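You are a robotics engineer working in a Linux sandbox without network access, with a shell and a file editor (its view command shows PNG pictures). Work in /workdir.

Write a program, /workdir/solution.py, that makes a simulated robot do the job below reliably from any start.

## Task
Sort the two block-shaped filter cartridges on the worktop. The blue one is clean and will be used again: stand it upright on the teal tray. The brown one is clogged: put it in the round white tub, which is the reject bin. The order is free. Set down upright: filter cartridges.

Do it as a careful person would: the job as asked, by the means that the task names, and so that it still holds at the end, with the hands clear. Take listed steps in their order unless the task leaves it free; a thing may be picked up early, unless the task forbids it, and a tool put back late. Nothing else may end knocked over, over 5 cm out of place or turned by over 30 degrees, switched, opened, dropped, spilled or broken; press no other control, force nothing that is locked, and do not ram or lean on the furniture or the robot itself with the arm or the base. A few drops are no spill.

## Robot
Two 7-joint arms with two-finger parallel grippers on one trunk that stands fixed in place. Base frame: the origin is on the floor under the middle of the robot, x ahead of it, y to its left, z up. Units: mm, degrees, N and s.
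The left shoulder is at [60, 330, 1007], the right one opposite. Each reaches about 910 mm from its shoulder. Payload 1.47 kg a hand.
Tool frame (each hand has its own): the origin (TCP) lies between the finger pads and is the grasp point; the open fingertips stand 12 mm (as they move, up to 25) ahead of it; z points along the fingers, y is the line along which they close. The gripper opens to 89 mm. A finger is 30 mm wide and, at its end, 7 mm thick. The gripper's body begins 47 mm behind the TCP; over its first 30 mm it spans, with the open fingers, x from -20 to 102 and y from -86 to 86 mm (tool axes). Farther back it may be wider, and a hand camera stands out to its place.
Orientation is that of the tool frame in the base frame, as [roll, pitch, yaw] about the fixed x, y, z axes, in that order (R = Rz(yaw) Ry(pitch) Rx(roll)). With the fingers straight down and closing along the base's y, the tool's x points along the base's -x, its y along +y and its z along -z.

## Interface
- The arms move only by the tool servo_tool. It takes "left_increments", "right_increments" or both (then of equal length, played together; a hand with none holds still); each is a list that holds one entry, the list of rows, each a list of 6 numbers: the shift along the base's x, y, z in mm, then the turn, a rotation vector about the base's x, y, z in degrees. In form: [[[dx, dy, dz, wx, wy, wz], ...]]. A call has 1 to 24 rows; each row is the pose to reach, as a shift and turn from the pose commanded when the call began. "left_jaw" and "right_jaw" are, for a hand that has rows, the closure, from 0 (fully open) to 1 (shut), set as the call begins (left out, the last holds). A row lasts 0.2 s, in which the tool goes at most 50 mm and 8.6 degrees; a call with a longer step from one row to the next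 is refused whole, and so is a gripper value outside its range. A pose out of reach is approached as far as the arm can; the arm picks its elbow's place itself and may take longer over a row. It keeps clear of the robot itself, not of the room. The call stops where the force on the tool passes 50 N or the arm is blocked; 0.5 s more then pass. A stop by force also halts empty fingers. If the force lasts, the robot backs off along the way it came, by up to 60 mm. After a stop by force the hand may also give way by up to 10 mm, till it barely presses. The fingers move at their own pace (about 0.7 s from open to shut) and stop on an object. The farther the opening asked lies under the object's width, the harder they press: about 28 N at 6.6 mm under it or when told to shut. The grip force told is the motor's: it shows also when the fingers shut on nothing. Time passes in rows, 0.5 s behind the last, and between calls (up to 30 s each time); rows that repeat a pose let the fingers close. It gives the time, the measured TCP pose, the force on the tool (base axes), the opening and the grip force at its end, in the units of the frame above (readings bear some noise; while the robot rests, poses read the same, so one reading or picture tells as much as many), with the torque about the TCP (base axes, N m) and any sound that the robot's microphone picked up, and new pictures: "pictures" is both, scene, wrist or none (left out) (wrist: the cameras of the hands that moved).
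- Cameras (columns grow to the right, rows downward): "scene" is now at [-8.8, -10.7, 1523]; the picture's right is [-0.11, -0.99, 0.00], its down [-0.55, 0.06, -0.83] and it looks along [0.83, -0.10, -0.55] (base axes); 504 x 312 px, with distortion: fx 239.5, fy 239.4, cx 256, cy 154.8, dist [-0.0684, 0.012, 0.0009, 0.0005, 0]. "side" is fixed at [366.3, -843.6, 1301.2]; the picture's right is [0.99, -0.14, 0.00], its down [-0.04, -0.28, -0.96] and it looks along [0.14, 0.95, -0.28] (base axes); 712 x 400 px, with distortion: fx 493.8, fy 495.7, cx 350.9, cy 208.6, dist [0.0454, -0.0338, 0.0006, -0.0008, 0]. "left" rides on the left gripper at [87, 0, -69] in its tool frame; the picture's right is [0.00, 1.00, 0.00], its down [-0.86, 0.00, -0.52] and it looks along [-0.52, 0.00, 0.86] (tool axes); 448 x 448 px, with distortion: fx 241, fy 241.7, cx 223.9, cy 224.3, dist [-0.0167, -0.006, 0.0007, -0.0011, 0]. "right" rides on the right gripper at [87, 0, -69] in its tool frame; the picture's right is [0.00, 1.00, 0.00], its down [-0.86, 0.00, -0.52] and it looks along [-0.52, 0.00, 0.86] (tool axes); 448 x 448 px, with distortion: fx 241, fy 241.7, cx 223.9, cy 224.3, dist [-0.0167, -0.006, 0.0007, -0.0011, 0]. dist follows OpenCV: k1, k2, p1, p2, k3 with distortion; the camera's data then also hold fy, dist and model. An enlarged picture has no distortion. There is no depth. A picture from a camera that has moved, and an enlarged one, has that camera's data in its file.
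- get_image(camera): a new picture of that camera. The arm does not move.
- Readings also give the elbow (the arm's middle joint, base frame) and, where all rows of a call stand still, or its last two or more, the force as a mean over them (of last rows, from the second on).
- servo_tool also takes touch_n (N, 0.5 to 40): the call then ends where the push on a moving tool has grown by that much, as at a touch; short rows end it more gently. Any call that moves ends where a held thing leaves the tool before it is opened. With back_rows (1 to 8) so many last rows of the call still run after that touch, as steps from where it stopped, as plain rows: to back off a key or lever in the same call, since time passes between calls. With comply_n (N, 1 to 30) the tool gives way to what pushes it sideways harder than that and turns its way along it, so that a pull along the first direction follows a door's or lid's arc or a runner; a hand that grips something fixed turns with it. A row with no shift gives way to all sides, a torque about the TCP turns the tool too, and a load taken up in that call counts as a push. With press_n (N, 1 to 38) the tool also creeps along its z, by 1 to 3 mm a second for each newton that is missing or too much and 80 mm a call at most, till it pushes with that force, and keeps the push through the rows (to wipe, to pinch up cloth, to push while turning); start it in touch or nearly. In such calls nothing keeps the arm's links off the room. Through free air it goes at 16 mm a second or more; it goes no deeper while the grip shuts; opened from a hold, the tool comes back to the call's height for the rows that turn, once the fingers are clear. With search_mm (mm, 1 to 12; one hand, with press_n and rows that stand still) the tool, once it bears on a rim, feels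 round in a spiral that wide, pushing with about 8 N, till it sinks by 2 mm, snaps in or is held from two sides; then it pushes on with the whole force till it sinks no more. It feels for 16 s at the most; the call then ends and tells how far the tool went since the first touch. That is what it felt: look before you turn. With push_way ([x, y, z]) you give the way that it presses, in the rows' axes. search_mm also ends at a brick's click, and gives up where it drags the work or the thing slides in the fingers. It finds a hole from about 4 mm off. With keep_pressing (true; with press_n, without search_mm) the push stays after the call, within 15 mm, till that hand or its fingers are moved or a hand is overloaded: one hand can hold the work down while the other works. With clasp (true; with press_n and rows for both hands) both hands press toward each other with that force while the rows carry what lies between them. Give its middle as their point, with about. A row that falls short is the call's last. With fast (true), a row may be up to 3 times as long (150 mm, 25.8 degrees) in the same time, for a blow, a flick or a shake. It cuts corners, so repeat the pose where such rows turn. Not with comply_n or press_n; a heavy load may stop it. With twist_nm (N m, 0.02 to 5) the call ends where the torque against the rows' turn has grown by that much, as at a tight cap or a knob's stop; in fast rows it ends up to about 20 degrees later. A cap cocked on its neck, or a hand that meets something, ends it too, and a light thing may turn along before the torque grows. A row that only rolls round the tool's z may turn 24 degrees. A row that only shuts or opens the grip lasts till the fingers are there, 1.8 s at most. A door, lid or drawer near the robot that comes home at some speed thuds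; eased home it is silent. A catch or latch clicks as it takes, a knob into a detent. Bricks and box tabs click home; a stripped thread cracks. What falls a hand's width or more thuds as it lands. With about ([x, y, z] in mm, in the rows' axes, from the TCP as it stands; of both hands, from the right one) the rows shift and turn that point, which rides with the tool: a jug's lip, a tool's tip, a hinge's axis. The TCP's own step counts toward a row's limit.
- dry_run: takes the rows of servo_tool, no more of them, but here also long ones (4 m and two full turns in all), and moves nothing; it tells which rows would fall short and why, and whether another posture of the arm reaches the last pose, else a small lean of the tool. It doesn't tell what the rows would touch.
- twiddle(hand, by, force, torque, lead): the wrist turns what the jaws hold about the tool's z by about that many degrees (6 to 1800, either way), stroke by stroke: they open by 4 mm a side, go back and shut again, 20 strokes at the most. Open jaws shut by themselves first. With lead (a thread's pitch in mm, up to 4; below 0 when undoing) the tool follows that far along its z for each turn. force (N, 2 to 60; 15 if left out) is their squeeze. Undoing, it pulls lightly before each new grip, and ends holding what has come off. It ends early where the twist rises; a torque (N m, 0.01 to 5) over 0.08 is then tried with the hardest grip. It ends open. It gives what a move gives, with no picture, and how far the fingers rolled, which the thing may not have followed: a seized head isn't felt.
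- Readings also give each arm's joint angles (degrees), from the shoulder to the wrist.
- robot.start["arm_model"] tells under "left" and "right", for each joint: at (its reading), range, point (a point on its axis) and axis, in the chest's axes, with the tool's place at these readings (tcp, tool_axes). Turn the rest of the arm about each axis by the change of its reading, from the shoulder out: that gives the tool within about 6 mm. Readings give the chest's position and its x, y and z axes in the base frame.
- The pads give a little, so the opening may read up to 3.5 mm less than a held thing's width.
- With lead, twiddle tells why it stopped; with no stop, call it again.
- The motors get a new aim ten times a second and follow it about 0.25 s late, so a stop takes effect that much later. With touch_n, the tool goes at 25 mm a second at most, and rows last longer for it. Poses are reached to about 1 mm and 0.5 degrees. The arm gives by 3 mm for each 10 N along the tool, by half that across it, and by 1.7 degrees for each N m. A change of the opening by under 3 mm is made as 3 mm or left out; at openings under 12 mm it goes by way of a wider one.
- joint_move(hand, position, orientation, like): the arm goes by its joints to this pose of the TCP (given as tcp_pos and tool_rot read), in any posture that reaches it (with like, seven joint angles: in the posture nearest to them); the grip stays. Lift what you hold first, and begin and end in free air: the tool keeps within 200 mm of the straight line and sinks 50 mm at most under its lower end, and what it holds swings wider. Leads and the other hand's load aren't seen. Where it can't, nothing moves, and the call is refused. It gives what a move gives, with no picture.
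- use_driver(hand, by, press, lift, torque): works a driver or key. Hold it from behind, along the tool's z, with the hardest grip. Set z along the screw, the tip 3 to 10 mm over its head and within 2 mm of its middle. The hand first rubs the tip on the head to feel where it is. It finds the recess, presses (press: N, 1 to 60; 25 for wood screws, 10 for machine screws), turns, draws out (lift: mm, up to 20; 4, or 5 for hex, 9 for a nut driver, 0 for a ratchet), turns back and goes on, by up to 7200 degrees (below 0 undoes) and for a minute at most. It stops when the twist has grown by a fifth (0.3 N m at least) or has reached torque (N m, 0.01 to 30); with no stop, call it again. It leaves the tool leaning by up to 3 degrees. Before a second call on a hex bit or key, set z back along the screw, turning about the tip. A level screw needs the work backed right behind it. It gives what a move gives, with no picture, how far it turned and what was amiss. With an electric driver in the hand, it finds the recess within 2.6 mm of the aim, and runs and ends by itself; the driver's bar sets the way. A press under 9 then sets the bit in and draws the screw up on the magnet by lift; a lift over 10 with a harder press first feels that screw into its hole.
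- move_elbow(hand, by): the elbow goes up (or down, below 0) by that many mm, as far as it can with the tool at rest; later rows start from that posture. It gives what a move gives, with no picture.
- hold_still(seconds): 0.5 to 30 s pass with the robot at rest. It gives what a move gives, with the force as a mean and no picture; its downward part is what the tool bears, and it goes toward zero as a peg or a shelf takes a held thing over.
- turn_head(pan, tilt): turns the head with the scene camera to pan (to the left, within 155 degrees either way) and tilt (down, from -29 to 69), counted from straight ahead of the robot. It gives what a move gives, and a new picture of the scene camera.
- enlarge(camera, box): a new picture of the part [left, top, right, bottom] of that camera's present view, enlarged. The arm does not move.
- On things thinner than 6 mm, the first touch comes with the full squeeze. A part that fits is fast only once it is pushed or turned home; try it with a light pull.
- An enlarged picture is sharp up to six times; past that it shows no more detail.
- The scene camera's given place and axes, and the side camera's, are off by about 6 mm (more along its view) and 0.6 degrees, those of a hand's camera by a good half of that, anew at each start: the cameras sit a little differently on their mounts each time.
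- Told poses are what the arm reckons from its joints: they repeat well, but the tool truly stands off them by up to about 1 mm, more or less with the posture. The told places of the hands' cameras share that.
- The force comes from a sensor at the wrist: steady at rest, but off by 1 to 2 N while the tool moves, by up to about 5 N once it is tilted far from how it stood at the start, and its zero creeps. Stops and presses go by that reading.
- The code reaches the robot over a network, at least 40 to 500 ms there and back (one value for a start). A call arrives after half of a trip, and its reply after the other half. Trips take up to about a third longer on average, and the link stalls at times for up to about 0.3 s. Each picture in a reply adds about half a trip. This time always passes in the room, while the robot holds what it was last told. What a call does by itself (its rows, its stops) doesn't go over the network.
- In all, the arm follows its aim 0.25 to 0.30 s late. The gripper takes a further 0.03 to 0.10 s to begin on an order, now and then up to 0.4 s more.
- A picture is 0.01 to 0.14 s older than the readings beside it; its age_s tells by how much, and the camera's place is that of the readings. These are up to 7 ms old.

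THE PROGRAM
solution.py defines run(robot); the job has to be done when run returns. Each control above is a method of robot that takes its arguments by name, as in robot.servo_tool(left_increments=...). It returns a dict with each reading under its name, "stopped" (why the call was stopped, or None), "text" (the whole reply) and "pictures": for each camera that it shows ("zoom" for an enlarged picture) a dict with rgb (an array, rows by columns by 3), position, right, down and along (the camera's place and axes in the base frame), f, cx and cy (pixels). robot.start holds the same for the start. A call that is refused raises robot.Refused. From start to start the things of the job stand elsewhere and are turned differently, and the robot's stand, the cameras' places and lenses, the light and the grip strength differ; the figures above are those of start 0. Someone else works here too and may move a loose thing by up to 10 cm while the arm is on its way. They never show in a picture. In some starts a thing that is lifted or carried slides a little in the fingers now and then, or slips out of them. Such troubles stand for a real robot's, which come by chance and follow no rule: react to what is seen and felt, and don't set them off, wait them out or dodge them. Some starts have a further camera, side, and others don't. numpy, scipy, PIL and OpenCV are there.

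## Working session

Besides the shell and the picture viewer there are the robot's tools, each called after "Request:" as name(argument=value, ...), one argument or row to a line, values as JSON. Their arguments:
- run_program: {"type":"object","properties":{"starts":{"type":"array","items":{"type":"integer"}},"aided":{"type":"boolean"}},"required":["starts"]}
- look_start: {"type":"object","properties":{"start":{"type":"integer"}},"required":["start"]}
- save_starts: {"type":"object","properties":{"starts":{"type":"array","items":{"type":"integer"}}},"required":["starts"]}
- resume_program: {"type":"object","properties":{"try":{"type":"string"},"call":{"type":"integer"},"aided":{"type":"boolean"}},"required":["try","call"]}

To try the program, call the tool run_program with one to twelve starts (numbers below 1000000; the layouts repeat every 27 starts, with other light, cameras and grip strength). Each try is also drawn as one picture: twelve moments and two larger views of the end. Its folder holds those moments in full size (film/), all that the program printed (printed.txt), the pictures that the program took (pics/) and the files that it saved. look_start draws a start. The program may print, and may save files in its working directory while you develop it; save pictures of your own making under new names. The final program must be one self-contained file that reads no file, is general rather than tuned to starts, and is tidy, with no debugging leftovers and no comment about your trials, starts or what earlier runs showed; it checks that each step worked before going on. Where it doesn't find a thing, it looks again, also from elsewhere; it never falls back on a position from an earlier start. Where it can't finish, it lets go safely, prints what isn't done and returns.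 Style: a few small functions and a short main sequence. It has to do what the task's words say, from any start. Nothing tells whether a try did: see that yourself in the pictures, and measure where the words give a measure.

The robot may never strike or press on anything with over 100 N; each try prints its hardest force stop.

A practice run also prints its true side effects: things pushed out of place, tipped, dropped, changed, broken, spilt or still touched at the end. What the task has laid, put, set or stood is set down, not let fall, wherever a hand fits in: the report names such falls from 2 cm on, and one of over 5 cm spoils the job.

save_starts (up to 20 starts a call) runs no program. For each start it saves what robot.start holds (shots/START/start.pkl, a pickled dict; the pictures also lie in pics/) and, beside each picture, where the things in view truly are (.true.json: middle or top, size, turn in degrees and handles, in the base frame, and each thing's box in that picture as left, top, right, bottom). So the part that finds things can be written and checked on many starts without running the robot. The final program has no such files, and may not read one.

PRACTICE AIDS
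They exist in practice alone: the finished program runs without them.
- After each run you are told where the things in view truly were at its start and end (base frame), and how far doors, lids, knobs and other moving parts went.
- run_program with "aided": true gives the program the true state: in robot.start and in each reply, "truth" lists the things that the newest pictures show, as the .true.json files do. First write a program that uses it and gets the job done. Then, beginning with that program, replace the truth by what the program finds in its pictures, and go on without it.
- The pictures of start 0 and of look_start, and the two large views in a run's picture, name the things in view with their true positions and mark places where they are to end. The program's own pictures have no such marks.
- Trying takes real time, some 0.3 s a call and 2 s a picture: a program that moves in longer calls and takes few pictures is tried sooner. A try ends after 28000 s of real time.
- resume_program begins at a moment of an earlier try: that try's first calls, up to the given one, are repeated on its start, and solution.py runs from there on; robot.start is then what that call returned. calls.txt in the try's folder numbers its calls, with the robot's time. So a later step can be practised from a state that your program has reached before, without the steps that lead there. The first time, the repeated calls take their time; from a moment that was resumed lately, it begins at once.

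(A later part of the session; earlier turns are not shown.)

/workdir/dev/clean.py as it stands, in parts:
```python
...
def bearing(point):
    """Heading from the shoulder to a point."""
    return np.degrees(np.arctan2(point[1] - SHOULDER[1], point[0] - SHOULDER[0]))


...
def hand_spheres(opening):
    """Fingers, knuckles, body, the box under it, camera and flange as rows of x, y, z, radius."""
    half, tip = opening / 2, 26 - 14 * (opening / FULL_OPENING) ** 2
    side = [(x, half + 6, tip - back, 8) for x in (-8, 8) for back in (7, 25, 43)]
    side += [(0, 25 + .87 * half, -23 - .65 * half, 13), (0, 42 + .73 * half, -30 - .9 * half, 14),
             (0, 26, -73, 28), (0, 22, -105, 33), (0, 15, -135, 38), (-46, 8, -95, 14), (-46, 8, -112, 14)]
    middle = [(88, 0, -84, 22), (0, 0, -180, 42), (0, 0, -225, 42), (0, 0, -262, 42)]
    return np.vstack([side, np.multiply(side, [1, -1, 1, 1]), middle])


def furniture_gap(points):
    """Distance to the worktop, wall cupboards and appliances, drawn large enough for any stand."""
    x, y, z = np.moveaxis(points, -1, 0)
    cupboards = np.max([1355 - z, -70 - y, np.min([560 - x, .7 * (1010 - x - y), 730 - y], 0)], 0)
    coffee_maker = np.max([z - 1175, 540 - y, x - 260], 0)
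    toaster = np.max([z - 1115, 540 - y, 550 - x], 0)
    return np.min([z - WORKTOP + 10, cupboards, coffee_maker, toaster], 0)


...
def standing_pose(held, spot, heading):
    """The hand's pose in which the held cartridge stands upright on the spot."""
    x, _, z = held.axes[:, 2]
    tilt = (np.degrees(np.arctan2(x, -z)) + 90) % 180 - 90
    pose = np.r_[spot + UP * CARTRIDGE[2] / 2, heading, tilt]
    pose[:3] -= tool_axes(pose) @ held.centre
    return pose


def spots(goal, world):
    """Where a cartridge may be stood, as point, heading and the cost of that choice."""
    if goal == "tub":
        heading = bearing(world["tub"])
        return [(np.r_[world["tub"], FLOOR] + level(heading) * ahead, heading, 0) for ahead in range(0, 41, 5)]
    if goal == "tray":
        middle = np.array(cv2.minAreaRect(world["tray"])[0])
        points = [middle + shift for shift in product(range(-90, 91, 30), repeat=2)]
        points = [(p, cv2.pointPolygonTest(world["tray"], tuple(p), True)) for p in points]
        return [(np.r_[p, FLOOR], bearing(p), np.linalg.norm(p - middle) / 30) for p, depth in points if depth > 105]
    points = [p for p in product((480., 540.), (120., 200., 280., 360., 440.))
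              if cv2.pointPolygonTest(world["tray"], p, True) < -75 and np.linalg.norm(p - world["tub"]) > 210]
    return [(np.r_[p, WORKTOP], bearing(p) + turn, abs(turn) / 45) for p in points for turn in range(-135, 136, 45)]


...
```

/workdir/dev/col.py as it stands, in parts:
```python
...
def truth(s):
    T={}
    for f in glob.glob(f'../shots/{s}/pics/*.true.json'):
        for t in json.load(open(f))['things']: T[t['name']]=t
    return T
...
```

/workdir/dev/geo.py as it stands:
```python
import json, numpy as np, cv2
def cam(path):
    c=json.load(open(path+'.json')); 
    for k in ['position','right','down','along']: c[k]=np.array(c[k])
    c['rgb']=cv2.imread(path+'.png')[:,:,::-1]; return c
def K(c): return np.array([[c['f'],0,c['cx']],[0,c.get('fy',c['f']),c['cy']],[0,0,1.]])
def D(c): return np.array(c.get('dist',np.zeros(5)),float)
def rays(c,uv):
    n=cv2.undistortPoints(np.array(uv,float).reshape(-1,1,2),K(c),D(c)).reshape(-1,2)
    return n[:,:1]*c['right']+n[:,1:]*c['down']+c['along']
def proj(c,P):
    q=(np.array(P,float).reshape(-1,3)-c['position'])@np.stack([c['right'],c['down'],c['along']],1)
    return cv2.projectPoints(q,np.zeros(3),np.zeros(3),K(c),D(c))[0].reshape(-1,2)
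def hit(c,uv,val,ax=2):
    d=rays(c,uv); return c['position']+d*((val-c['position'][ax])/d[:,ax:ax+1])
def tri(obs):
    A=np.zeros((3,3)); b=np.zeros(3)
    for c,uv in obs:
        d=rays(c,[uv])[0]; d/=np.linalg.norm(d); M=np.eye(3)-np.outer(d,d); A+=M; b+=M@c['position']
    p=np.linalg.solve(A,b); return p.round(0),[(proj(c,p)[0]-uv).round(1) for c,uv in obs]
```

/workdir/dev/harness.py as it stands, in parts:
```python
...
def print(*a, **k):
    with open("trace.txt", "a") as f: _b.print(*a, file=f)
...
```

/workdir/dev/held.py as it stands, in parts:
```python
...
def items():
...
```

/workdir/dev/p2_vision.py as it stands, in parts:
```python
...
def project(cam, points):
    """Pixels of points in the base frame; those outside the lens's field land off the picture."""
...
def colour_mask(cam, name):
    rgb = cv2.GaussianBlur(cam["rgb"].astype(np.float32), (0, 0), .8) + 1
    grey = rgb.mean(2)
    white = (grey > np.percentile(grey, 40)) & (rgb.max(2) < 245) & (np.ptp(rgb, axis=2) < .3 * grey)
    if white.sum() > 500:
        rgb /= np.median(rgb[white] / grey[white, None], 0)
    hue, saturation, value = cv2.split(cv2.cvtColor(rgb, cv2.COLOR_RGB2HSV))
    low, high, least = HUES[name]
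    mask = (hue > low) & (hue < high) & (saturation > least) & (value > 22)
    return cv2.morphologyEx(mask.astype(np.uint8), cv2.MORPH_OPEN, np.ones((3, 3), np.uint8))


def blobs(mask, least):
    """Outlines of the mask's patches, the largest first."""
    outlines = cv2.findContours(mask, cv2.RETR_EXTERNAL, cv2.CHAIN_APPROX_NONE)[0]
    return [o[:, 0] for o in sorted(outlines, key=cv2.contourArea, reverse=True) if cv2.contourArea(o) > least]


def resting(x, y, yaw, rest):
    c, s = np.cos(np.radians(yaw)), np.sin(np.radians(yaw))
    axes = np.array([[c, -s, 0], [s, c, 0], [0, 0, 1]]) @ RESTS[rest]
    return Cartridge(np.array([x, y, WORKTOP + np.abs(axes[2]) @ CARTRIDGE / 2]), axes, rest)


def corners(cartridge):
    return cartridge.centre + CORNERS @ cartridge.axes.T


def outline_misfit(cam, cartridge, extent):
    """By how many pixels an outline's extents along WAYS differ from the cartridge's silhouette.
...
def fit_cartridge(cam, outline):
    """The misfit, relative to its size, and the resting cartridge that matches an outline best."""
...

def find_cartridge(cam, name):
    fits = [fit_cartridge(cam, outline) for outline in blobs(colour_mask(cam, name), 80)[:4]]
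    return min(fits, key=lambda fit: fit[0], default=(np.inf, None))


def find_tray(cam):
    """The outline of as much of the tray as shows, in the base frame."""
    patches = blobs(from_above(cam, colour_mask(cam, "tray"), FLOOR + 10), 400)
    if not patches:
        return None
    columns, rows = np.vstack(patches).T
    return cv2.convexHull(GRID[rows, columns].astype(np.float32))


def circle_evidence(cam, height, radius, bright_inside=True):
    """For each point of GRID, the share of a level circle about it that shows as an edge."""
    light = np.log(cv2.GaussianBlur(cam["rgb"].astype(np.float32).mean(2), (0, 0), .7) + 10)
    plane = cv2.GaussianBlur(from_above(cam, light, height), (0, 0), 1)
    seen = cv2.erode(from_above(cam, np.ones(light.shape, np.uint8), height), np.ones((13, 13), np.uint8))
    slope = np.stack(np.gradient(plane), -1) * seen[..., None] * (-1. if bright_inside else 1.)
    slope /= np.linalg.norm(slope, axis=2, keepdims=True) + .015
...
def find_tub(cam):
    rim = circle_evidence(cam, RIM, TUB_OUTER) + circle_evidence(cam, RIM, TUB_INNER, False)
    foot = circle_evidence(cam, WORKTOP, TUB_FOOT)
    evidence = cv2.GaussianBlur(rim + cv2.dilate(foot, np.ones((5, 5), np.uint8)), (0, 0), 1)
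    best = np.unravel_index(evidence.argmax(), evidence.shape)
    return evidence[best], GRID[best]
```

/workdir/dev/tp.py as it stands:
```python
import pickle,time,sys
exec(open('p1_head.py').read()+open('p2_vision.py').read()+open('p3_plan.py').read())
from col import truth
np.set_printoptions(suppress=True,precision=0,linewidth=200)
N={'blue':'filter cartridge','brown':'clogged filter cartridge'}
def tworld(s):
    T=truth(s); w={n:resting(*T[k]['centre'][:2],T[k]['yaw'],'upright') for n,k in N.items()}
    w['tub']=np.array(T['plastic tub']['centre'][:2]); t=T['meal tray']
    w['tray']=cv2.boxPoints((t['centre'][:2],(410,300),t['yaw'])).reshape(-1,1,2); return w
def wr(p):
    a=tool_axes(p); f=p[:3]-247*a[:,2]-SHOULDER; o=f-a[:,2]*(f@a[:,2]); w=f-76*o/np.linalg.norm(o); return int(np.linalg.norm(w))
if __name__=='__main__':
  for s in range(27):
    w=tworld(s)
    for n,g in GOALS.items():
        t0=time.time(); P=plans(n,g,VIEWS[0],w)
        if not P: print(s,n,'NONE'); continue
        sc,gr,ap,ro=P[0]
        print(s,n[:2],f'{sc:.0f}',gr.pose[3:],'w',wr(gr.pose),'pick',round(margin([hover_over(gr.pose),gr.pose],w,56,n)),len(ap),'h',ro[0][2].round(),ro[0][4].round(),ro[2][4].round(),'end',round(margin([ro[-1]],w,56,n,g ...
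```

View /workdir/dev/a.png

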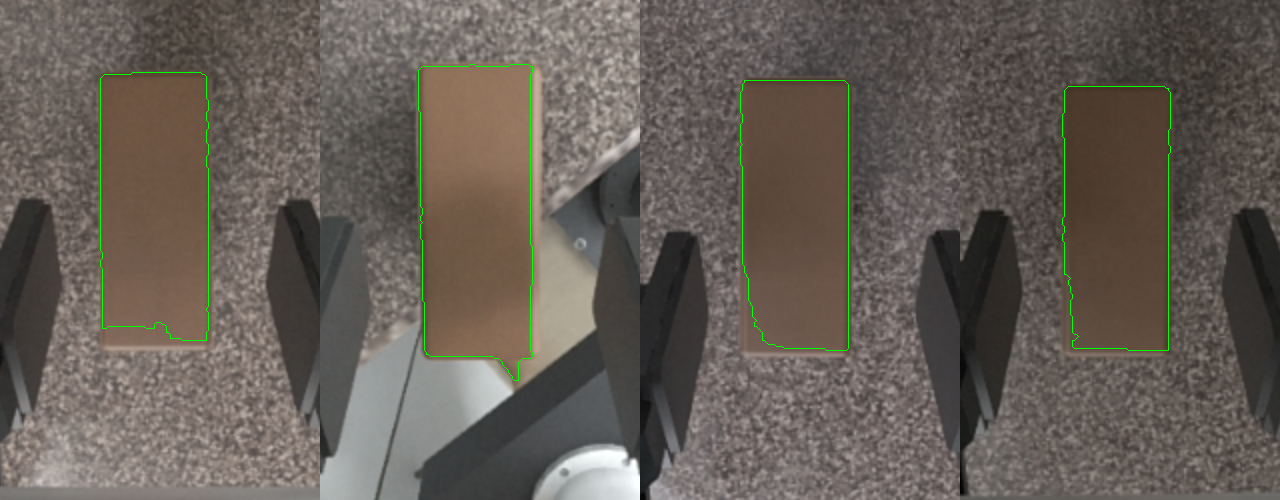

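```bash
cd /workdir/dev && cat > thue.py <<'EOF'
exec(open('p1_head.py').read()+open('p2_vision.py').read()+open('p3_plan.py').read())
import pickle,glob
np.set_printoptions(suppress=True,precision=2,linewidth=200)
def hsv(cam):
    rgb = cv2.GaussianBlur(cam["rgb"].astype(np.float32), (0, 0), .8) + 1
    grey = rgb.mean(2)
    white = (grey > np.percentile(grey, 40)) & (rgb.max(2) < 245) & (np.ptp(rgb, axis=2) < .3 * grey)
    if white.sum() > 500: rgb /= np.median(rgb[white] / grey[white, None], 0)
    return cv2.cvtColor(rgb, cv2.COLOR_RGB2HSV)
from tp import tworld
B=[];F=[]
def use(cam,c):
    cam=dict(cam)
    for k in ['position','right','down','along']: cam[k]=np.array(cam[k])
    H=hsv(cam); m=np.zeros(H.shape[:2],np.uint8)
    cv2.fillConvexPoly(m,cv2.convexHull(project(cam,corners(c)).astype(np.int32)),1)
    k=colour_mask(cam,'brown')
    i=cv2.erode(m&k,np.ones((3,3)))>0; o=(k>0)&(cv2.dilate(m,np.ones((15,15)))==0)
    if i.sum()>100: B.append(np.percentile(H[i][:,0],[2,50,98]))
    if o.sum()>300: F.append(np.r_[np.percentile(H[o][:,0],[10,50,90]),np.median(H[o][:,1]),o.sum()])
for s in range(40):
    st=pickle.load(open(f'../shots/{s}/start.pkl','rb'))
    for c in ('left','scene'): use(st['pictures'][c],tworld(s)['brown'])
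for f in sorted(glob.glob('../runs/006*/log.pkl')):
    for r in pickle.load(open(f,'rb')):
        k=r['known'].get('brown')
        if k and k[0][2]==960:
            for c in r['pictures'].values(): use(c,resting(*k[0][:2],k[1],'upright'))
print(len(B),np.percentile(B,[0,5,50,95,100],axis=0)); print(len(F),np.percentile(F,[0,5,25,50,95,100],axis=0))
EOF
python thue.py
```

```text
190 [[12. 23. 24.]
 [18. 23. 25.]
 [22. 24. 26.]
 [25. 27. 30.]
 [26. 28. 32.]]
114 [[   9.   10.   12.    0.  306.]
 [   9.   11.   13.    0.  388.]
 [  10.   12.   15.    0.  804.]
 [  10.   13.   29.    1. 1376.]
 [  28.   30.   35.    1. 5066.]
 [  31.   33.   36.    1. 6022.]]
```

```bash
cd /workdir/dev && mkdir -p old && cp p?_*.py harness.py old/ && cat > p1_head.py <<'EOF'
"""Sort two filter cartridges: the blue one onto the teal tray, the brown one into the white tub.

The left arm does the work. A pose is [x, y, z, heading, tilt]: the fingers lean from straight down
by the tilt toward the heading and close along a level line, with the hand camera on the upper side.
The world is a dict of what was last seen of "blue", "brown", "tray" and "tub". Units: mm, degrees.
"""
from collections import namedtuple
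from itertools import islice, product

import cv2
import numpy as np
from scipy.optimize import least_squares
from scipy.spatial.transform import Rotation

GOALS = {"blue": "tray", "brown": "tub"}
ROUNDS = 9

# The workplace.
WORKTOP, FLOOR, RIM = 910, 914.5, 1050  # heights: the worktop, the tray's and tub's floor, the tub's rim
TUB_OUTER, TUB_INNER, TUB_FOOT = 113, 103, 97  # radii
CARTRIDGE, BEVEL = np.array([84., 34., 100.]), 2.5  # width, thickness, height; its rounded edges
CORNERS = np.array(list(product((-.5, .5), repeat=3))) * CARTRIDGE
SURFACE = np.array(list(product((-.5, 0, .5), (-.5, .5), (-.5, 0, .5)))) * CARTRIDGE
RESTS = {"upright": np.eye(3),
         "on edge": np.array([[0., 0, 1], [0, 1, 0], [-1, 0, 0]]),
         "flat": np.array([[0., 0, 1], [1, 0, 0], [0, 1, 0]])}
COLOURS = {"blue": (204, 240, .38), "brown": (14, 33, .27), "tray": (160, 200, .25)}  # hues, least saturation
GRID = np.stack(np.meshgrid(np.arange(200, 1060, 2.), np.arange(-600, 760, 2.), indexing="ij"), -1)
WAYS = np.stack([np.cos(np.arange(36) * np.pi / 18), np.sin(np.arange(36) * np.pi / 18)])
UP = np.array([0., 0., 1.])

# The robot.
SHOULDER, WRIST_REACH = np.array([60., 330., 1007.]), 649
FULL_OPENING, READY_OPENING = 88.7, 56
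HOVER, NEAR = 1095, 1052  # heights at which the empty hand clears the tub, and the cartridges
TIGHT, AMPLE = 3, 25  # the least room that a move may leave, and the most that counts
FREE, LOADED, GENTLE, CREEP = 37, 25, 6, 2.2  # speeds, in mm a row
UPRIGHT_GRIPS = [(tilt, offset, depth + max(tilt - 45, 0) / 3) for depth in (23, 15) for tilt, offset in
                 [(5, 0), (15, 4), (25, 7), (30, 9), (35, 10), (38, 11), (45, 14), (55, 17), (55, 30), (70, 22), (70, 36)]]
LYING_GRIPS = [(-30, -17, 20), (-20, -14, 20), (45, 22, 20), (55, 25, 20), (65, 28, 20)]
RIGHT_PARKED = np.array([200., -480., 1280.])
VIEWS = np.array([[380., 420, 1250, 0, 38], [490, 280, 1200, 0, 40], [500, 60, 1200, -25, 40],
                  [470, 440, 1200, 10, 35], [620, 260, 1160, -5, 55], [540, -110, 1180, -40, 45]])

Cartridge = namedtuple("Cartridge", "centre axes rest")
Grasp = namedtuple("Grasp", "name pose opening held")  # held: the cartridge in the tool's frame
Plan = namedtuple("Plan", "score goal grasp approach delivery")


class Trouble(Exception):
    """A step didn't work out."""
EOF
python - <<'EOF'
s=open('p2_vision.py').read()
s=s.replace("HUES[name]","COLOURS[name]")
s=s.replace('''def find_cartridge(cam, name):
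    fits = [fit_cartridge(cam, outline) for outline in blobs(colour_mask(cam, name), 80)[:4]]
    return min(fits, key=lambda fit: fit[0], default=(np.inf, None))
''','''def find_cartridge(cam, name):
    fits = [fit_cartridge(cam, outline) for outline in blobs(colour_mask(cam, name), 80)[:4]]
    misfit, cartridge = min(fits, key=lambda fit: fit[0], default=(np.inf, None))
    return cartridge if misfit < .06 else None


def find_held(cam, grasp, tcp, axes):
    """The held cartridge's middle in the tool's frame, judged by the end that is clear of the hand."""
    outlines = blobs(colour_mask(cam, grasp.name), 2500)
    if not outlines:
        return None
    extent = (outlines[0] @ WAYS).max(0)

    def misfit(centre):
        cartridge = Cartridge(tcp + axes @ centre, axes @ grasp.held.axes, None)
        return outline_misfit(cam, cartridge, extent)[WAYS[1] < -.01]

    fit = least_squares(misfit, grasp.held.centre, loss="soft_l1")
    return fit.x if np.abs(fit.fun).mean() < 3 else None
''')
s=s.replace('''    if not patches:
        return None
    columns, rows = np.vstack(patches).T
    return cv2.convexHull(GRID[rows, columns].astype(np.float32))
''','''    if not patches:
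        return None
    columns, rows = np.vstack(patches).T
    outline = cv2.convexHull(GRID[rows, columns].astype(np.float32))
    return outline if cv2.contourArea(outline) > 90000 else None
''')
s=s.replace('''    return evidence[best], GRID[best]
''','''    return GRID[best] if evidence[best] > .3 else None


def find(cam, name):
    if name in GOALS:
        return find_cartridge(cam, name)
    return find_tub(cam) if name == "tub" else find_tray(cam)


def depth_in(tray, point):
    return cv2.pointPolygonTest(tray, (float(point[0]), float(point[1])), True)


def is_sorted(name, world):
    if name not in world or GOALS[name] not in world or world[name].rest != "upright":
        return False
    if GOALS[name] == "tub":
        return np.linalg.norm(world[name].centre[:2] - world["tub"]) < TUB_FOOT
    return depth_in(world["tray"], world[name].centre) > 55


def unsorted(world):
    return [name for name in GOALS if not is_sorted(name, world)]


def in_the_open(world):
    """The things to keep an eye on: all but a cartridge that stands in the tub."""
    return ["tub", "tray"] + [name for name in GOALS if GOALS[name] != "tub" or not is_sorted(name, world)]
''')
open('p2_vision.py','w').write(s)
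EOF
cat > p3_plan.py <<'EOF'


# ---------------------------------------------------------------- planning

def level(heading):
    return np.array([np.cos(np.radians(heading)), np.sin(np.radians(heading)), 0 * heading]).T


def bearing(point):
    """Heading from the shoulder to a point."""
    return np.degrees(np.arctan2(point[1] - SHOULDER[1], point[0] - SHOULDER[0]))


def nearest_turn(angle, to):
    return to + (angle - to + 180) % 360 - 180


def tool_axes(pose):
    ahead, tilt = level(pose[..., 3]), np.radians(pose[..., 4:])
    x = ahead * np.cos(tilt) + UP * np.sin(tilt)
    z = ahead * np.sin(tilt) - UP * np.cos(tilt)
    return np.stack([x, np.cross(z, x), z], -1)


def wrist_at(pose):
    fingers = tool_axes(pose)[..., 2]
    flange = pose[..., :3] - 247 * fingers - SHOULDER
    outward = flange - fingers * np.sum(flange * fingers, -1, keepdims=True)
    return SHOULDER + flange - 76 * outward / np.linalg.norm(outward, axis=-1, keepdims=True)


def moved(pose, up=0., back=0., tilt=0.):
    return pose + np.r_[UP * up - level(pose[3]) * back, 0, tilt]


def drawn_up(pose, height):
    """The pose from which the hand comes down on this one, drawn back a little as it leans."""
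    return moved(pose, up=height - pose[2], back=.006 * pose[4] * (height - pose[2]))


def interpolate(route, step):
    """Poses along a route, at most a step apart; a degree counts as 6 mm."""
    poses = [route[0]]
    for a, b in zip(route, route[1:]):
        length = max(np.linalg.norm((b - a)[:3]), 6 * np.linalg.norm((b - a)[3:]))
        poses.extend(np.linspace(a, b, int(length / step) + 2)[1:])
    return np.array(poses)


def hand_spheres(opening):
    """Fingers, knuckles, body, the box under it, camera and flange as rows of x, y, z, radius."""
    half, tip = opening / 2, 26 - 14 * (opening / FULL_OPENING) ** 2
    side = [(x, half + 6, tip - back, 8) for x in (-8, 8) for back in (7, 25, 43)]
    side += [(0, 25 + .87 * half, -23 - .65 * half, 13), (0, 42 + .73 * half, -30 - .9 * half, 14),
             (0, 26, -73, 28), (0, 22, -105, 33), (0, 15, -135, 38), (-46, 8, -95, 14), (-46, 8, -112, 14)]
    middle = [(88, 0, -84, 22), (0, 0, -180, 42), (0, 0, -225, 42), (0, 0, -262, 42)]
    return np.vstack([side, np.multiply(side, [1, -1, 1, 1]), middle])


def furniture_gap(points):
    """Distance to the worktop, wall cupboards and appliances, drawn large enough for any stand."""
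    x, y, z = np.moveaxis(points, -1, 0)
    cupboards = np.max([1355 - z, -70 - y, np.min([560 - x, .7 * (1010 - x - y), 730 - y], 0)], 0)
    coffee_maker = np.max([z - 1175, 540 - y, x - 260], 0)
    toaster = np.max([z - 1115, 540 - y, 550 - x], 0)
    return np.min([z - WORKTOP + 10, cupboards, coffee_maker, toaster], 0)


def things_gap(points, world):
    """Distance to the tub's wall and to the cartridges."""
    gap = np.full(points.shape[:-1], np.inf)
    if "tub" in world:
        wall = np.interp(points[..., 2], [WORKTOP, RIM], [TUB_FOOT, TUB_OUTER]) - 5
        beside = np.abs(np.linalg.norm(points[..., :2] - world["tub"], axis=-1) - wall) - 5
        gap = np.hypot(np.maximum(beside, 0), np.maximum(points[..., 2] - RIM, 0))
    for cartridge in (world[name] for name in GOALS if name in world):
        outside = np.abs((points - cartridge.centre) @ cartridge.axes) - CARTRIDGE / 2
        gap = np.minimum(gap, np.linalg.norm(np.maximum(outside, 0), axis=-1))
    return gap


def margin(route, world, opening, held=None):
    """The least room that a route leaves to obstacles and to the ends of the arm's reach."""
    poses = interpolate(route, 10)
    axes, spheres, wrist = tool_axes(poses).swapaxes(1, 2), hand_spheres(opening), wrist_at(poses)
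    points = np.concatenate([poses[:, None, :3] + spheres[:, :3] @ axes, wrist[:, None]], 1)
    gaps = np.minimum(furniture_gap(points), things_gap(points, world)) - np.r_[spheres[:, 3], 55]
    stretch = np.linalg.norm(wrist - SHOULDER, axis=1)
    room = min(gaps.min(), WRIST_REACH + 3 - stretch.max(), (stretch.min() - 190) / 6, AMPLE)
    if held is not None:
        load = poses[:, None, :3] + (held.centre + SURFACE @ held.axes.T) @ axes
        room = min(room, things_gap(load - 12 * UP, world).min())  # it may slide down on the way
    return room


def clearest(start, routes, world, opening):
    """The margin of the clearest route for the empty hand, and that route; earlier ones are preferred."""
    rooms = [margin([start, *route], world, opening) - index for index, route in enumerate(routes)]
    best = int(np.argmax(rooms))
    return rooms[best] + best, routes[best]


def free_route(start, goal, world, opening):
    low, high = (start, goal) if start[2] < goal[2] else (goal, start)
    bends = [np.r_[high[:2], low[2:]], np.r_[high[:2], low[2], high[3:]], np.r_[high[:3], low[3:]]]
    routes = [[goal]] + [[bend, goal] for bend in bends] + [[np.r_[VIEWS[1][:2], low[2:]], VIEWS[1], goal]]
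    above = [np.r_[pose[:2], max(pose[2], HOVER), pose[3:]] for pose in (start, goal)]
    return clearest(start, routes + [[*above, goal]], world, opening)


def way_out(start, world, opening):
    """A route straight up off a cartridge, and on till the hand is over everything on the worktop."""
    clear = moved(start, up=max(NEAR - start[2], 0))
    routes = [[clear, moved(clear, max(HOVER - clear[2], 0), back, lean)] for lean in (0, 15, 30) for back in (25, 0, 60)]
    return clearest(clear, routes, world, opening)[1]


def grasps(name, cartridge):
    """Grasps near the cartridge's top, or near the end that is to become its top."""
    upright = cartridge.rest == "upright"
    along, top = cartridge.axes[:, 0 if upright else 2], 2 * cartridge.centre[2] - WORKTOP
    for flip, (tilt, offset, depth) in product((0, 180), UPRIGHT_GRIPS if upright else LYING_GRIPS):
        heading = nearest_turn(np.degrees(np.arctan2(along[1], along[0])) + flip, bearing(cartridge.centre))
        point = np.r_[cartridge.centre[:2], max(top - depth, WORKTOP + 24)] - level(heading) * offset
        pose = np.r_[point, heading, tilt]
        axes = tool_axes(pose)
        held = Cartridge(axes.T @ (cartridge.centre - point), axes.T @ cartridge.axes, cartridge.rest)
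        if abs(heading - bearing(point)) < 160:
            yield Grasp(name, pose, FULL_OPENING if cartridge.rest == "flat" else READY_OPENING, held)


def awkwardness(grasp):
    offset, _, depth = np.abs(tool_axes(np.r_[0, 0, 0, 0, grasp.pose[4]]) @ grasp.held.centre)
    return abs(grasp.pose[3] - bearing(grasp.pose)) / 20 + abs(grasp.pose[4] - 33) / 5 + offset / 4 + depth / 2


def standing_pose(held, spot, heading):
    """The hand's pose in which the held cartridge stands upright on the spot."""
    x, _, z = held.axes[:, 2]
    tilt = (np.degrees(np.arctan2(x, -z)) + 90) % 180 - 90
    pose = np.r_[spot + UP * CARTRIDGE[2] / 2, heading, tilt]
    pose[:3] -= tool_axes(pose) @ held.centre
    return pose


def spots(goal, start, world):
    """Where a cartridge may be stood, as point, heading and the cost of that choice."""
    if goal == "tub":
        heading = bearing(world["tub"])
        return [(np.r_[world["tub"], FLOOR] + level(heading) * ahead, heading, 0) for ahead in range(0, 41, 5)]
    if goal == "tray":
        middle = np.array(cv2.minAreaRect(world["tray"])[0])
        points = [middle + shift for shift in product(range(-90, 91, 30), repeat=2)]
        return [(np.r_[p, FLOOR], bearing(p), np.linalg.norm(p - middle) / 30)
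                for p in points if depth_in(world["tray"], p) > 100]
    points = [p for p in np.array(list(product((465., 515., 565.), range(80, 481, 80))))
              if depth_in(world["tray"], p) < -75 and np.linalg.norm(p - world["tub"]) > 200]
    return [(np.r_[p, WORKTOP], bearing(p) + turn, abs(turn) / 45 + np.linalg.norm(p - start[:2]) / 100)
            for p in points for turn in range(-135, 136, 45)]


def deliveries(grasp, start, goal, world):
    """Ways to stand the held cartridge on the goal, as score and route.

    A route has four poses: risen from the start, before the goal, over it, and standing on it.
    """
    ends = [(standing_pose(grasp.held, spot, heading), cost) for spot, heading, cost in spots(goal, start, world)]
    ends = [(margin([end], world, grasp.opening, grasp.held), cost, end) for end, cost in ends]
    for room, cost, end in sorted(ends, key=lambda e: e[1] - e[0])[:3]:
        standoff = 130 if goal == "tub" and np.linalg.norm((end - start)[:2]) > 170 else 0
        for height, lean in product((45, 135, 165, 185), (0, 15, 30)):
            over = moved(end, up=height, tilt=lean)
            before = moved(over, back=standoff)
            last = margin([before, over, end], world, grasp.opening, grasp.held)
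            for first_lean, back in product({0, over[4] - start[4]}, (0, 50)) if last > TIGHT else ():
                risen = moved(start, max(over[2] - start[2], 0), back, first_lean)
                way = min(last, margin([start, risen, before], world, grasp.opening, grasp.held))
                effort = cost + height / 40 + (lean + abs(first_lean) + back) / 15
                if way > TIGHT:
                    yield room + way - effort, [risen, before, over, end]


def best(options):
    return max(options, key=lambda option: option[0], default=None)


def plans(name, goal, start, world):
    """Ways to bring a cartridge to the goal, beginning with the roomiest grasps."""
    others = {key: thing for key, thing in world.items() if key != name}
    options = []
    for grasp in grasps(name, world[name]):
        room, hover = best((margin([hover, grasp.pose], others, grasp.opening) - (HOVER - hover[2]) / 10, hover)
                           for hover in (drawn_up(grasp.pose, HOVER), drawn_up(grasp.pose, NEAR)))
        if room > TIGHT:
            change = np.abs(hover - start) @ [.01, .01, 0, .03, .03]
            options.append((2 * room - awkwardness(grasp) - change, grasp, hover))
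    for score, grasp, hover in sorted(options, key=lambda option: -option[0]):
        way, approach = free_route(start, hover, world, grasp.opening)
        delivery = best(deliveries(grasp, lifted(grasp), goal, others)) if way > 0 else None
        if delivery:
            yield Plan(score + delivery[0], goal, grasp, approach, delivery[1])


def lifted(grasp):
    return drawn_up(grasp.pose, grasp.pose[2] + 35)
EOF
cat > tp.py <<'EOF'
import pickle,time,sys
exec(open('p1_head.py').read()+open('p2_vision.py').read()+open('p3_plan.py').read())
from col import truth
np.set_printoptions(suppress=True,precision=0,linewidth=200)
N={'blue':'filter cartridge','brown':'clogged filter cartridge'}
def tworld(s):
    T=truth(s); w={n:resting(*T[k]['centre'][:2],T[k]['yaw'],'upright') for n,k in N.items()}
    w['tub']=np.array(T['plastic tub']['centre'][:2]); t=T['meal tray']
    w['tray']=cv2.boxPoints((t['centre'][:2],(410,300),t['yaw'])).reshape(-1,1,2); return w
def wr(p): return int(np.linalg.norm(wrist_at(p)-SHOULDER))
if __name__=='__main__':
  for s in range(27):
    w=tworld(s)
    for n,g in GOALS.items():
        t0=time.time(); P=best(islice(plans(n,g,VIEWS[0],w),10))
        if not P: print(s,n,'NONE'); continue
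        sc,_,gr,ap,ro=P; o={k:v for k,v in w.items() if k!=n}
        print(s,n[:2],f'{sc:.0f}',gr.pose[2:],'w',wr(gr.pose),'pk',round(margin([ap[-1],gr.pose],o,56)),len(ap),int(ap[-1][2]),'h',*np.r_[ro[0][2],ro[0][4],ro[2][4]].round().astype(int),'end',round(margin([ro[-1]],o,56,gr.held)),'way',round(margin(ro,o,56,gr.held)),wr(ro[-1]),f'{time.time()-t0:.1f}s')
EOF
python tp.py
```

```text
0 bl 74 [987.  25.  25.] w 417 pk 25 1 1095 h 1036 40 40 end 25 way 25 551 0.8s
0 br 32 [987. -59.  25.] w 358 pk 18 1 1095 h 1156 25 55 end 21 way 6 584 0.7s
1 bl 71 [987.  57.  25.] w 338 pk 25 1 1095 h 1156 25 55 end 25 way 25 547 0.8s
1 br 52 [987. -39.  25.] w 341 pk 25 1 1095 h 1156 25 55 end 21 way 10 519 0.7s
2 bl 21 [984. 102.  55.] w 608 pk 12 1 1052 h 1033 55 55 end 25 way 18 408 0.7s
2 br 46 [987.  53.  25.] w 376 pk 25 1 1095 h 1156 25 55 end 21 way 6 578 0.8s
3 bl 74 [987.  15.   5.] w 364 pk 25 1 1095 h 1036 5 5 end 25 way 25 577 1.0s
3 br 46 [987.  57.  25.] w 412 pk 25 1 1095 h 1156 25 55 end 21 way 6 566 0.6s
4 bl 54 [987. -35.  30.] w 384 pk 24 1 1052 h 1036 30 30 end 25 way 16 527 0.6s
4 br 19 [987. -40.  25.] w 250 pk 10 1 1095 h 1156 25 55 end 21 way 6 532 0.2s
5 bl 71 [987. 124.  30.] w 405 pk 25 1 1095 h 1036 30 30 end 25 way 25 554 0.9s
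5 br 46 [987.  73.  25.] w 406 pk 25 1 1095 h 1156 25 55 end 21 way 6 531 0.6s
6 bl 72 [987. -51.  38.] w 355 pk 25 1 1095 h 1126 38 53 end 25 way 25 602 0.8s
6 br 33 [987. -83.  25.] w 416 pk 24 1 1052 h 1156 25 55 end 21 way 6 592 0.6s
7 bl 72 [987.  92.  35.] w 354 pk 25 1 1095 h 1126 35 50 end 25 way 25 582 1.0s
7 br 22 [987.   3.  25.] w 254 pk 11 1 1095 h 1156 25 55 end 21 way 6 534 0.3s
8 bl 26 [987.  37.  15.] w 269 pk 10 1 1095 h 1036 15 15 end 25 way 9 626 0.3s
8 br 42 [987.  71.  25.] w 409 pk 25 1 1095 h 1156 25 55 end 17 way 6 535 0.7s
9 bl 46 [987.  -3.  15.] w 281 pk 15 1 1095 h 1126 15 45 end 25 way 22 624 0.5s
9 br 45 [987. -92.  25.] w 352 pk 25 1 1095 h 1156 25 55 end 21 way 6 536 0.5s
10 bl 19 [979.  89.  70.] w 409 pk 10 1 1095 h 1028 70 70 end 25 way 21 385 0.2s
10 br 52 [987. 137.  25.] w 370 pk 25 1 1095 h 1176 25 55 end 21 way 15 451 0.5s
11 bl 74 [987. -57.  25.] w 339 pk 25 1 1095 h 1036 25 40 end 25 way 25 625 0.8s
11 br 43 [987. 118.  25.] w 500 pk 25 1 1095 h 1156 25 55 end 21 way 10 508 0.5s
12 bl 70 [987. -18.  15.] w 332 pk 24 1 1095 h 1156 15 30 end 25 way 25 619 0.9s
12 br 43 [987. -24.  25.] w 294 pk 17 1 1095 h 1176 25 55 end 21 way 15 482 0.4s
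13 bl 65 [987.  52.  35.] w 316 pk 21 1 1095 h 1126 35 50 end 25 way 25 553 1.0s
13 br 47 [987. -23.  25.] w 332 pk 24 1 1095 h 1156 25 55 end 21 way 6 588 0.4s
14 bl 70 [987. 106.  35.] w 396 pk 25 1 1095 h 1126 35 35 end 25 way 25 512 1.0s
14 br 41 [ 987. -151.   15.] w 407 pk 25 1 1095 h 1156 15 45 end 25 way 5 506 0.8s
15 bl 63 [987. -52.  15.] w 380 pk 25 1 1095 h 1036 15 15 end 25 way 17 610 1.0s
15 br 47 [987.  20.  25.] w 359 pk 25 1 1095 h 1156 25 55 end 21 way 7 523 0.9s
16 bl 73 [987. -68.  25.] w 341 pk 25 1 1095 h 1036 25 40 end 25 way 25 623 0.6s
16 br 29 [987.  61.  30.] w 533 pk 25 2 1052 h 1156 60 60 end 14 way 9 623 0.5s
17 bl 67 [987. -61.  30.] w 337 pk 25 1 1095 h 1126 30 60 end 25 way 23 598 0.7s
17 br 20 [987. 104.  30.] w 527 pk 22 2 1052 h 1156 60 60 end 14 way 9 503 0.6s
18 bl 70 [987.  42.   5.] w 348 pk 25 1 1095 h 1156 5 20 end 25 way 25 602 0.9s
18 br 47 [987. -39.  25.] w 323 pk 22 1 1095 h 1156 25 55 end 21 way 10 525 0.3s
19 bl 69 [987.  71.  35.] w 340 pk 25 1 1095 h 1156 35 65 end 25 way 25 608 1.0s
19 br 46 [987.  19.  25.] w 423 pk 25 1 1095 h 1156 25 55 end 21 way 6 588 0.7s
20 bl 62 [984. -84.  55.] w 407 pk 23 1 1095 h 1123 55 55 end 25 way 25 464 0.9s
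20 br 40 [987. -53.  25.] w 339 pk 21 1 1095 h 1156 25 55 end 21 way 6 527 0.7s
21 bl 66 [984. 117.  55.] w 567 pk 25 2 1095 h 1033 55 55 end 25 way 25 543 1.1s
21 br 45 [987. -76.  25.] w 376 pk 25 1 1095 h 1156 25 55 end 21 way 6 619 0.9s
22 bl 74 [987. -20.  38.] w 352 pk 25 1 1095 h 1036 38 38 end 25 way 25 605 0.7s
22 br 44 [987.   1.  30.] w 401 pk 25 1 1095 h 1156 30 60 end 14 way 9 636 0.5s
23 bl 74 [987.  28.  25.] w 343 pk 25 1 1095 h 1036 25 25 end 25 way 25 596 0.6s
23 br 37 [987. -30.  25.] w 479 pk 24 2 1052 h 1156 55 55 end 21 way 10 491 0.4s
24 bl 70 [987. -84.  45.] w 396 pk 25 2 1095 h 1036 45 45 end 25 way 25 603 0.9s
24 br 32 [987.  29.  35.] w 416 pk 25 1 1095 h 1176 35 65 end 8 way 6 643 0.9s
25 bl 72 [987. -19.  38.] w 410 pk 25 1 1095 h 1036 38 53 end 25 way 25 621 0.8s
25 br 38 [987.  14.  30.] w 457 pk 25 1 1095 h 1156 30 60 end 10 way 10 642 0.8s
26 bl 70 [987.  -1.  15.] w 335 pk 24 1 1095 h 1156 15 30 end 25 way 25 610 0.8s
26 br 44 [987.  88.  25.] w 540 pk 25 1 1095 h 1156 25 55 end 21 way 10 497 0.7s
```

```bash
cd /workdir/dev && sed -i 's/product((45, 135, 165, 185), (0, 15, 30))/product((45, 135, 165, 185, 205), (0, 15, 30, 40))/' p3_plan.py && python tp.py | grep -E " br |NONE" | cut -c1-100; python - <<'EOF'
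import os; os.chdir('/workdir/dev')
exec(open('tp.py').read().split("if __name__")[0])
w=tworld(0); P=best(islice(plans('brown','tub',VIEWS[0],w),10)); o={k:v for k,v in w.items() if k!='brown'}
print(w['tub'],*P.delivery)
for p in interpolate(P.delivery[1:],30):
    a=tool_axes(p).T; sp=hand_spheres(56); pts=np.vstack([p[:3]+sp[:,:3]@a,wrist_at(p)]); r=np.r_[sp[:,3],55]
    f=furniture_gap(pts)-r; t=things_gap(pts,o)-r; h=P.grasp.held
    print(p,round(f.min()),f.argmin(),round(t.min()),t.argmin(),wr(p),round(things_gap(p[:3]+(h.centre+SURFACE@h.axes.T)@a-12*UP,o).min()))
EOF
```

```text
0 br 36 [987. -59.  25.] w 358 pk 18 1 1095 h 1176 25 65 end 16 way 16 580 1.0s
1 br 54 [987. -39.  15.] w 379 pk 25 1 1095 h 1156 15 55 end 25 way 11 551 1.1s
2 br 49 [987.  53.  25.] w 376 pk 25 1 1095 h 1176 25 65 end 16 way 16 573 1.2s
3 br 50 [987.  57.  25.] w 412 pk 25 1 1095 h 1176 25 65 end 21 way 11 566 1.0s
4 br 36 [987. -40.  15.] w 294 pk 17 1 1095 h 1156 15 55 end 25 way 7 564 0.4s
5 br 50 [987.  73.  25.] w 406 pk 25 1 1095 h 1176 25 65 end 16 way 16 526 0.7s
6 br 35 [987. -83.  25.] w 416 pk 24 1 1052 h 1156 25 65 end 21 way 9 592 0.9s
7 br 41 [987.   3.  15.] w 299 pk 18 1 1095 h 1156 15 55 end 25 way 9 566 0.4s
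8 br 49 [987.  71.  25.] w 409 pk 25 1 1095 h 1176 25 65 end 16 way 16 530 0.8s
9 br 48 [987. -92.  25.] w 352 pk 25 1 1095 h 1176 25 65 end 16 way 16 531 0.7s
10 br 60 [987. 137.  15.] w 352 pk 25 1 1095 h 1176 15 55 end 25 way 22 484 0.8s
11 br 53 [987. -62.  15.] w 346 pk 25 1 1095 h 1156 15 55 end 25 way 11 545 0.7s
12 br 57 [987. -24.  15.] w 340 pk 25 1 1095 h 1176 15 55 end 25 way 13 515 0.6s
13 br 51 [987. -23.  15.] w 379 pk 25 1 1095 h 1156 15 55 end 25 way 6 624 0.6s
14 br 51 [ 987. -151.   15.] w 407 pk 25 1 1095 h 1176 15 55 end 25 way 16 501 1.2s
15 br 52 [987.  20.  25.] w 359 pk 25 1 1095 h 1196 25 65 end 21 way 12 523 1.6s
16 br 33 [987.  61.  25.] w 538 pk 24 2 1052 h 1176 65 65 end 16 way 16 635 0.8s
17 br 20 [987. 104.  30.] w 527 pk 22 2 1052 h 1156 60 60 end 14 way 9 503 0.9s
18 br 54 [987. -39.  15.] w 370 pk 25 1 1095 h 1156 15 55 end 25 way 10 561 0.6s
19 br 50 [987.  19.  25.] w 423 pk 25 1 1095 h 1176 25 65 end 16 way 16 584 1.1s
20 br 50 [987. -53.  15.] w 378 pk 25 1 1095 h 1156 15 55 end 25 way 8 559 1.1s
21 br 49 [987. -76.  25.] w 376 pk 25 1 1095 h 1176 25 65 end 16 way 16 614 0.7s
22 br 44 [987.   1.  30.] w 401 pk 25 1 1095 h 1156 30 60 end 14 way 9 636 0.8s
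23 br 37 [987. -30.  25.] w 479 pk 24 2 1052 h 1156 55 55 end 21 way 10 491 0.7s
24 br 32 [987.  29.  35.] w 416 pk 25 1 1095 h 1176 35 65 end 8 way 6 643 1.5s
25 br 38 [987.  14.  30.] w 457 pk 25 1 1095 h 1156 30 60 end 10 way 10 642 1.4s
26 br 45 [987.  88.  15.] w 518 pk 24 1 1095 h 1156 15 55 end 25 way 10 529 0.9s
[778. 335.] [ 491.  261. 1176.  -59.   25.] [ 656.  334. 1176.    0.   65.] [ 786.  335. 1176.    0.   65.] [786. 335. 992.   0.  25.]
[ 656.  334. 1176.    0.   65.] 41 26 106 0 397 33
[ 682.  334. 1176.    0.   65.] 41 26 106 0 419 43
[ 708.  335. 1176.    0.   65.] 41 26 110 0 442 62
[ 734.  335. 1176.    0.   65.] 26 29 116 11 465 83
[ 760.  335. 1176.    0.   65.] 26 29 111 11 489 87
[ 786.  335. 1176.    0.   65.] 26 29 111 11 512 71
[ 786.  335. 1156.    0.   61.] 28 29 99 11 515 55
[ 786.  335. 1135.    0.   56.] 32 29 86 11 519 35
[ 786.  335. 1115.    0.   52.] 36 29 74 11 525 16
[ 786.  335. 1094.    0.   47.] 41 29 62 11 531 16
[ 786.  335. 1074.    0.   43.] 47 29 49 11 539 18
[ 786.  335. 1053.    0.   38.] 54 29 38 24 548 19
[ 786.  335. 1033.    0.   34.] 63 29 27 24 557 21
[ 786.  335. 1012.    0.   29.] 73 29 19 24 568 24
[786. 335. 992.   0.  25.] 68 0 16 24 580 28
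```

```bash
cd /workdir/dev && cat > tm.py <<'EOF'
exec(open('tp.py').read().split("if __name__")[0])
def parts(route,o,h):
    P=interpolate(route,8); a=tool_axes(P).swapaxes(1,2); sp=hand_spheres(56); W=wrist_at(P)
    pts=np.concatenate([P[:,None,:3]+sp[:,:3]@a,W[:,None]],1); r=np.r_[sp[:,3],55]
    f=furniture_gap(pts)-r; st=np.linalg.norm(W-SHOULDER,axis=1)
    i,j=np.unravel_index(f.argmin(),f.shape)
    return f"F{f.min():.0f}({j},{pts[i,j,0]:.0f},{pts[i,j,2]:.0f}) T{(things_gap(pts,o)-r).min():.0f} R{st.min():.0f}-{st.max():.0f} L{things_gap(P[:,None,:3]+(h.centre+SURFACE@h.axes.T)@a-12*UP,o).min():.0f}"
for s in map(int,sys.argv[1].split(',')):
    w=tworld(s); P=best(islice(plans('brown','tub',VIEWS[0],w),10)); o={k:v for k,v in w.items() if k!='brown'}
    d=P.delivery; print(s,w['tub'],d[0],parts([lifted(P.grasp),*d[:2]],o,P.grasp.held),'|',parts(d[1:],o,P.grasp.held))
EOF
python tm.py 1,4,6,7,13,17,20,22,24,25
```

```text
1 [700. 440.] [ 501.  307. 1156.  -39.   15.] F38(23,484,1279) T63 R357-490 L11 | F11(29,507,1303) T25 R357-552 L11
4 [720. 393.] [ 383.  204. 1156.  -40.   15.] F55(26,546,1278) T85 R317-426 L11 | F7(29,511,1306) T25 R368-565 L11
6 [774. 199.] [ 516.  220. 1156.  -83.   25.] F9(27,509,1311) T43 R398-517 L12 | F46(29,478,1267) T20 R398-592 L9
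7 [709. 187.] [ 406.  251. 1156.    3.   15.] F55(26,545,1278) T82 R322-430 L11 | F8(29,511,1305) T25 R369-566 L11
13 [780. 279.] [ 505.  234. 1156.  -23.   15.] F28(27,490,1288) T85 R396-488 L11 | F6(29,519,1307) T25 R420-625 L11
17 [707. 397.] [ 551.  243. 1156.  104.   60.] F23(30,525,1277) T37 R351-626 L11 | F26(29,497,1288) T14 R352-503 L9
20 [715. 277.] [ 478.  182. 1156.  -53.   15.] F50(23,472,1275) T44 R363-489 L11 | F8(29,513,1305) T25 R363-559 L11
22 [836. 184.] [ 554.  112. 1156.    1.   30.] F17(28,501,1296) T57 R412-490 L11 | F26(29,501,1288) T14 R472-637 L9
24 [853. 159.] [ 481.   56. 1176.   29.   35.] F19(29,501,1294) T105 R430-519 L32 | F26(29,513,1287) T8 R490-643 L6
25 [848. 190.] [ 434.  -63. 1156.   14.   30.] F21(29,498,1292) T85 R457-544 L11 | F26(29,507,1288) T10 R477-642 L11
```

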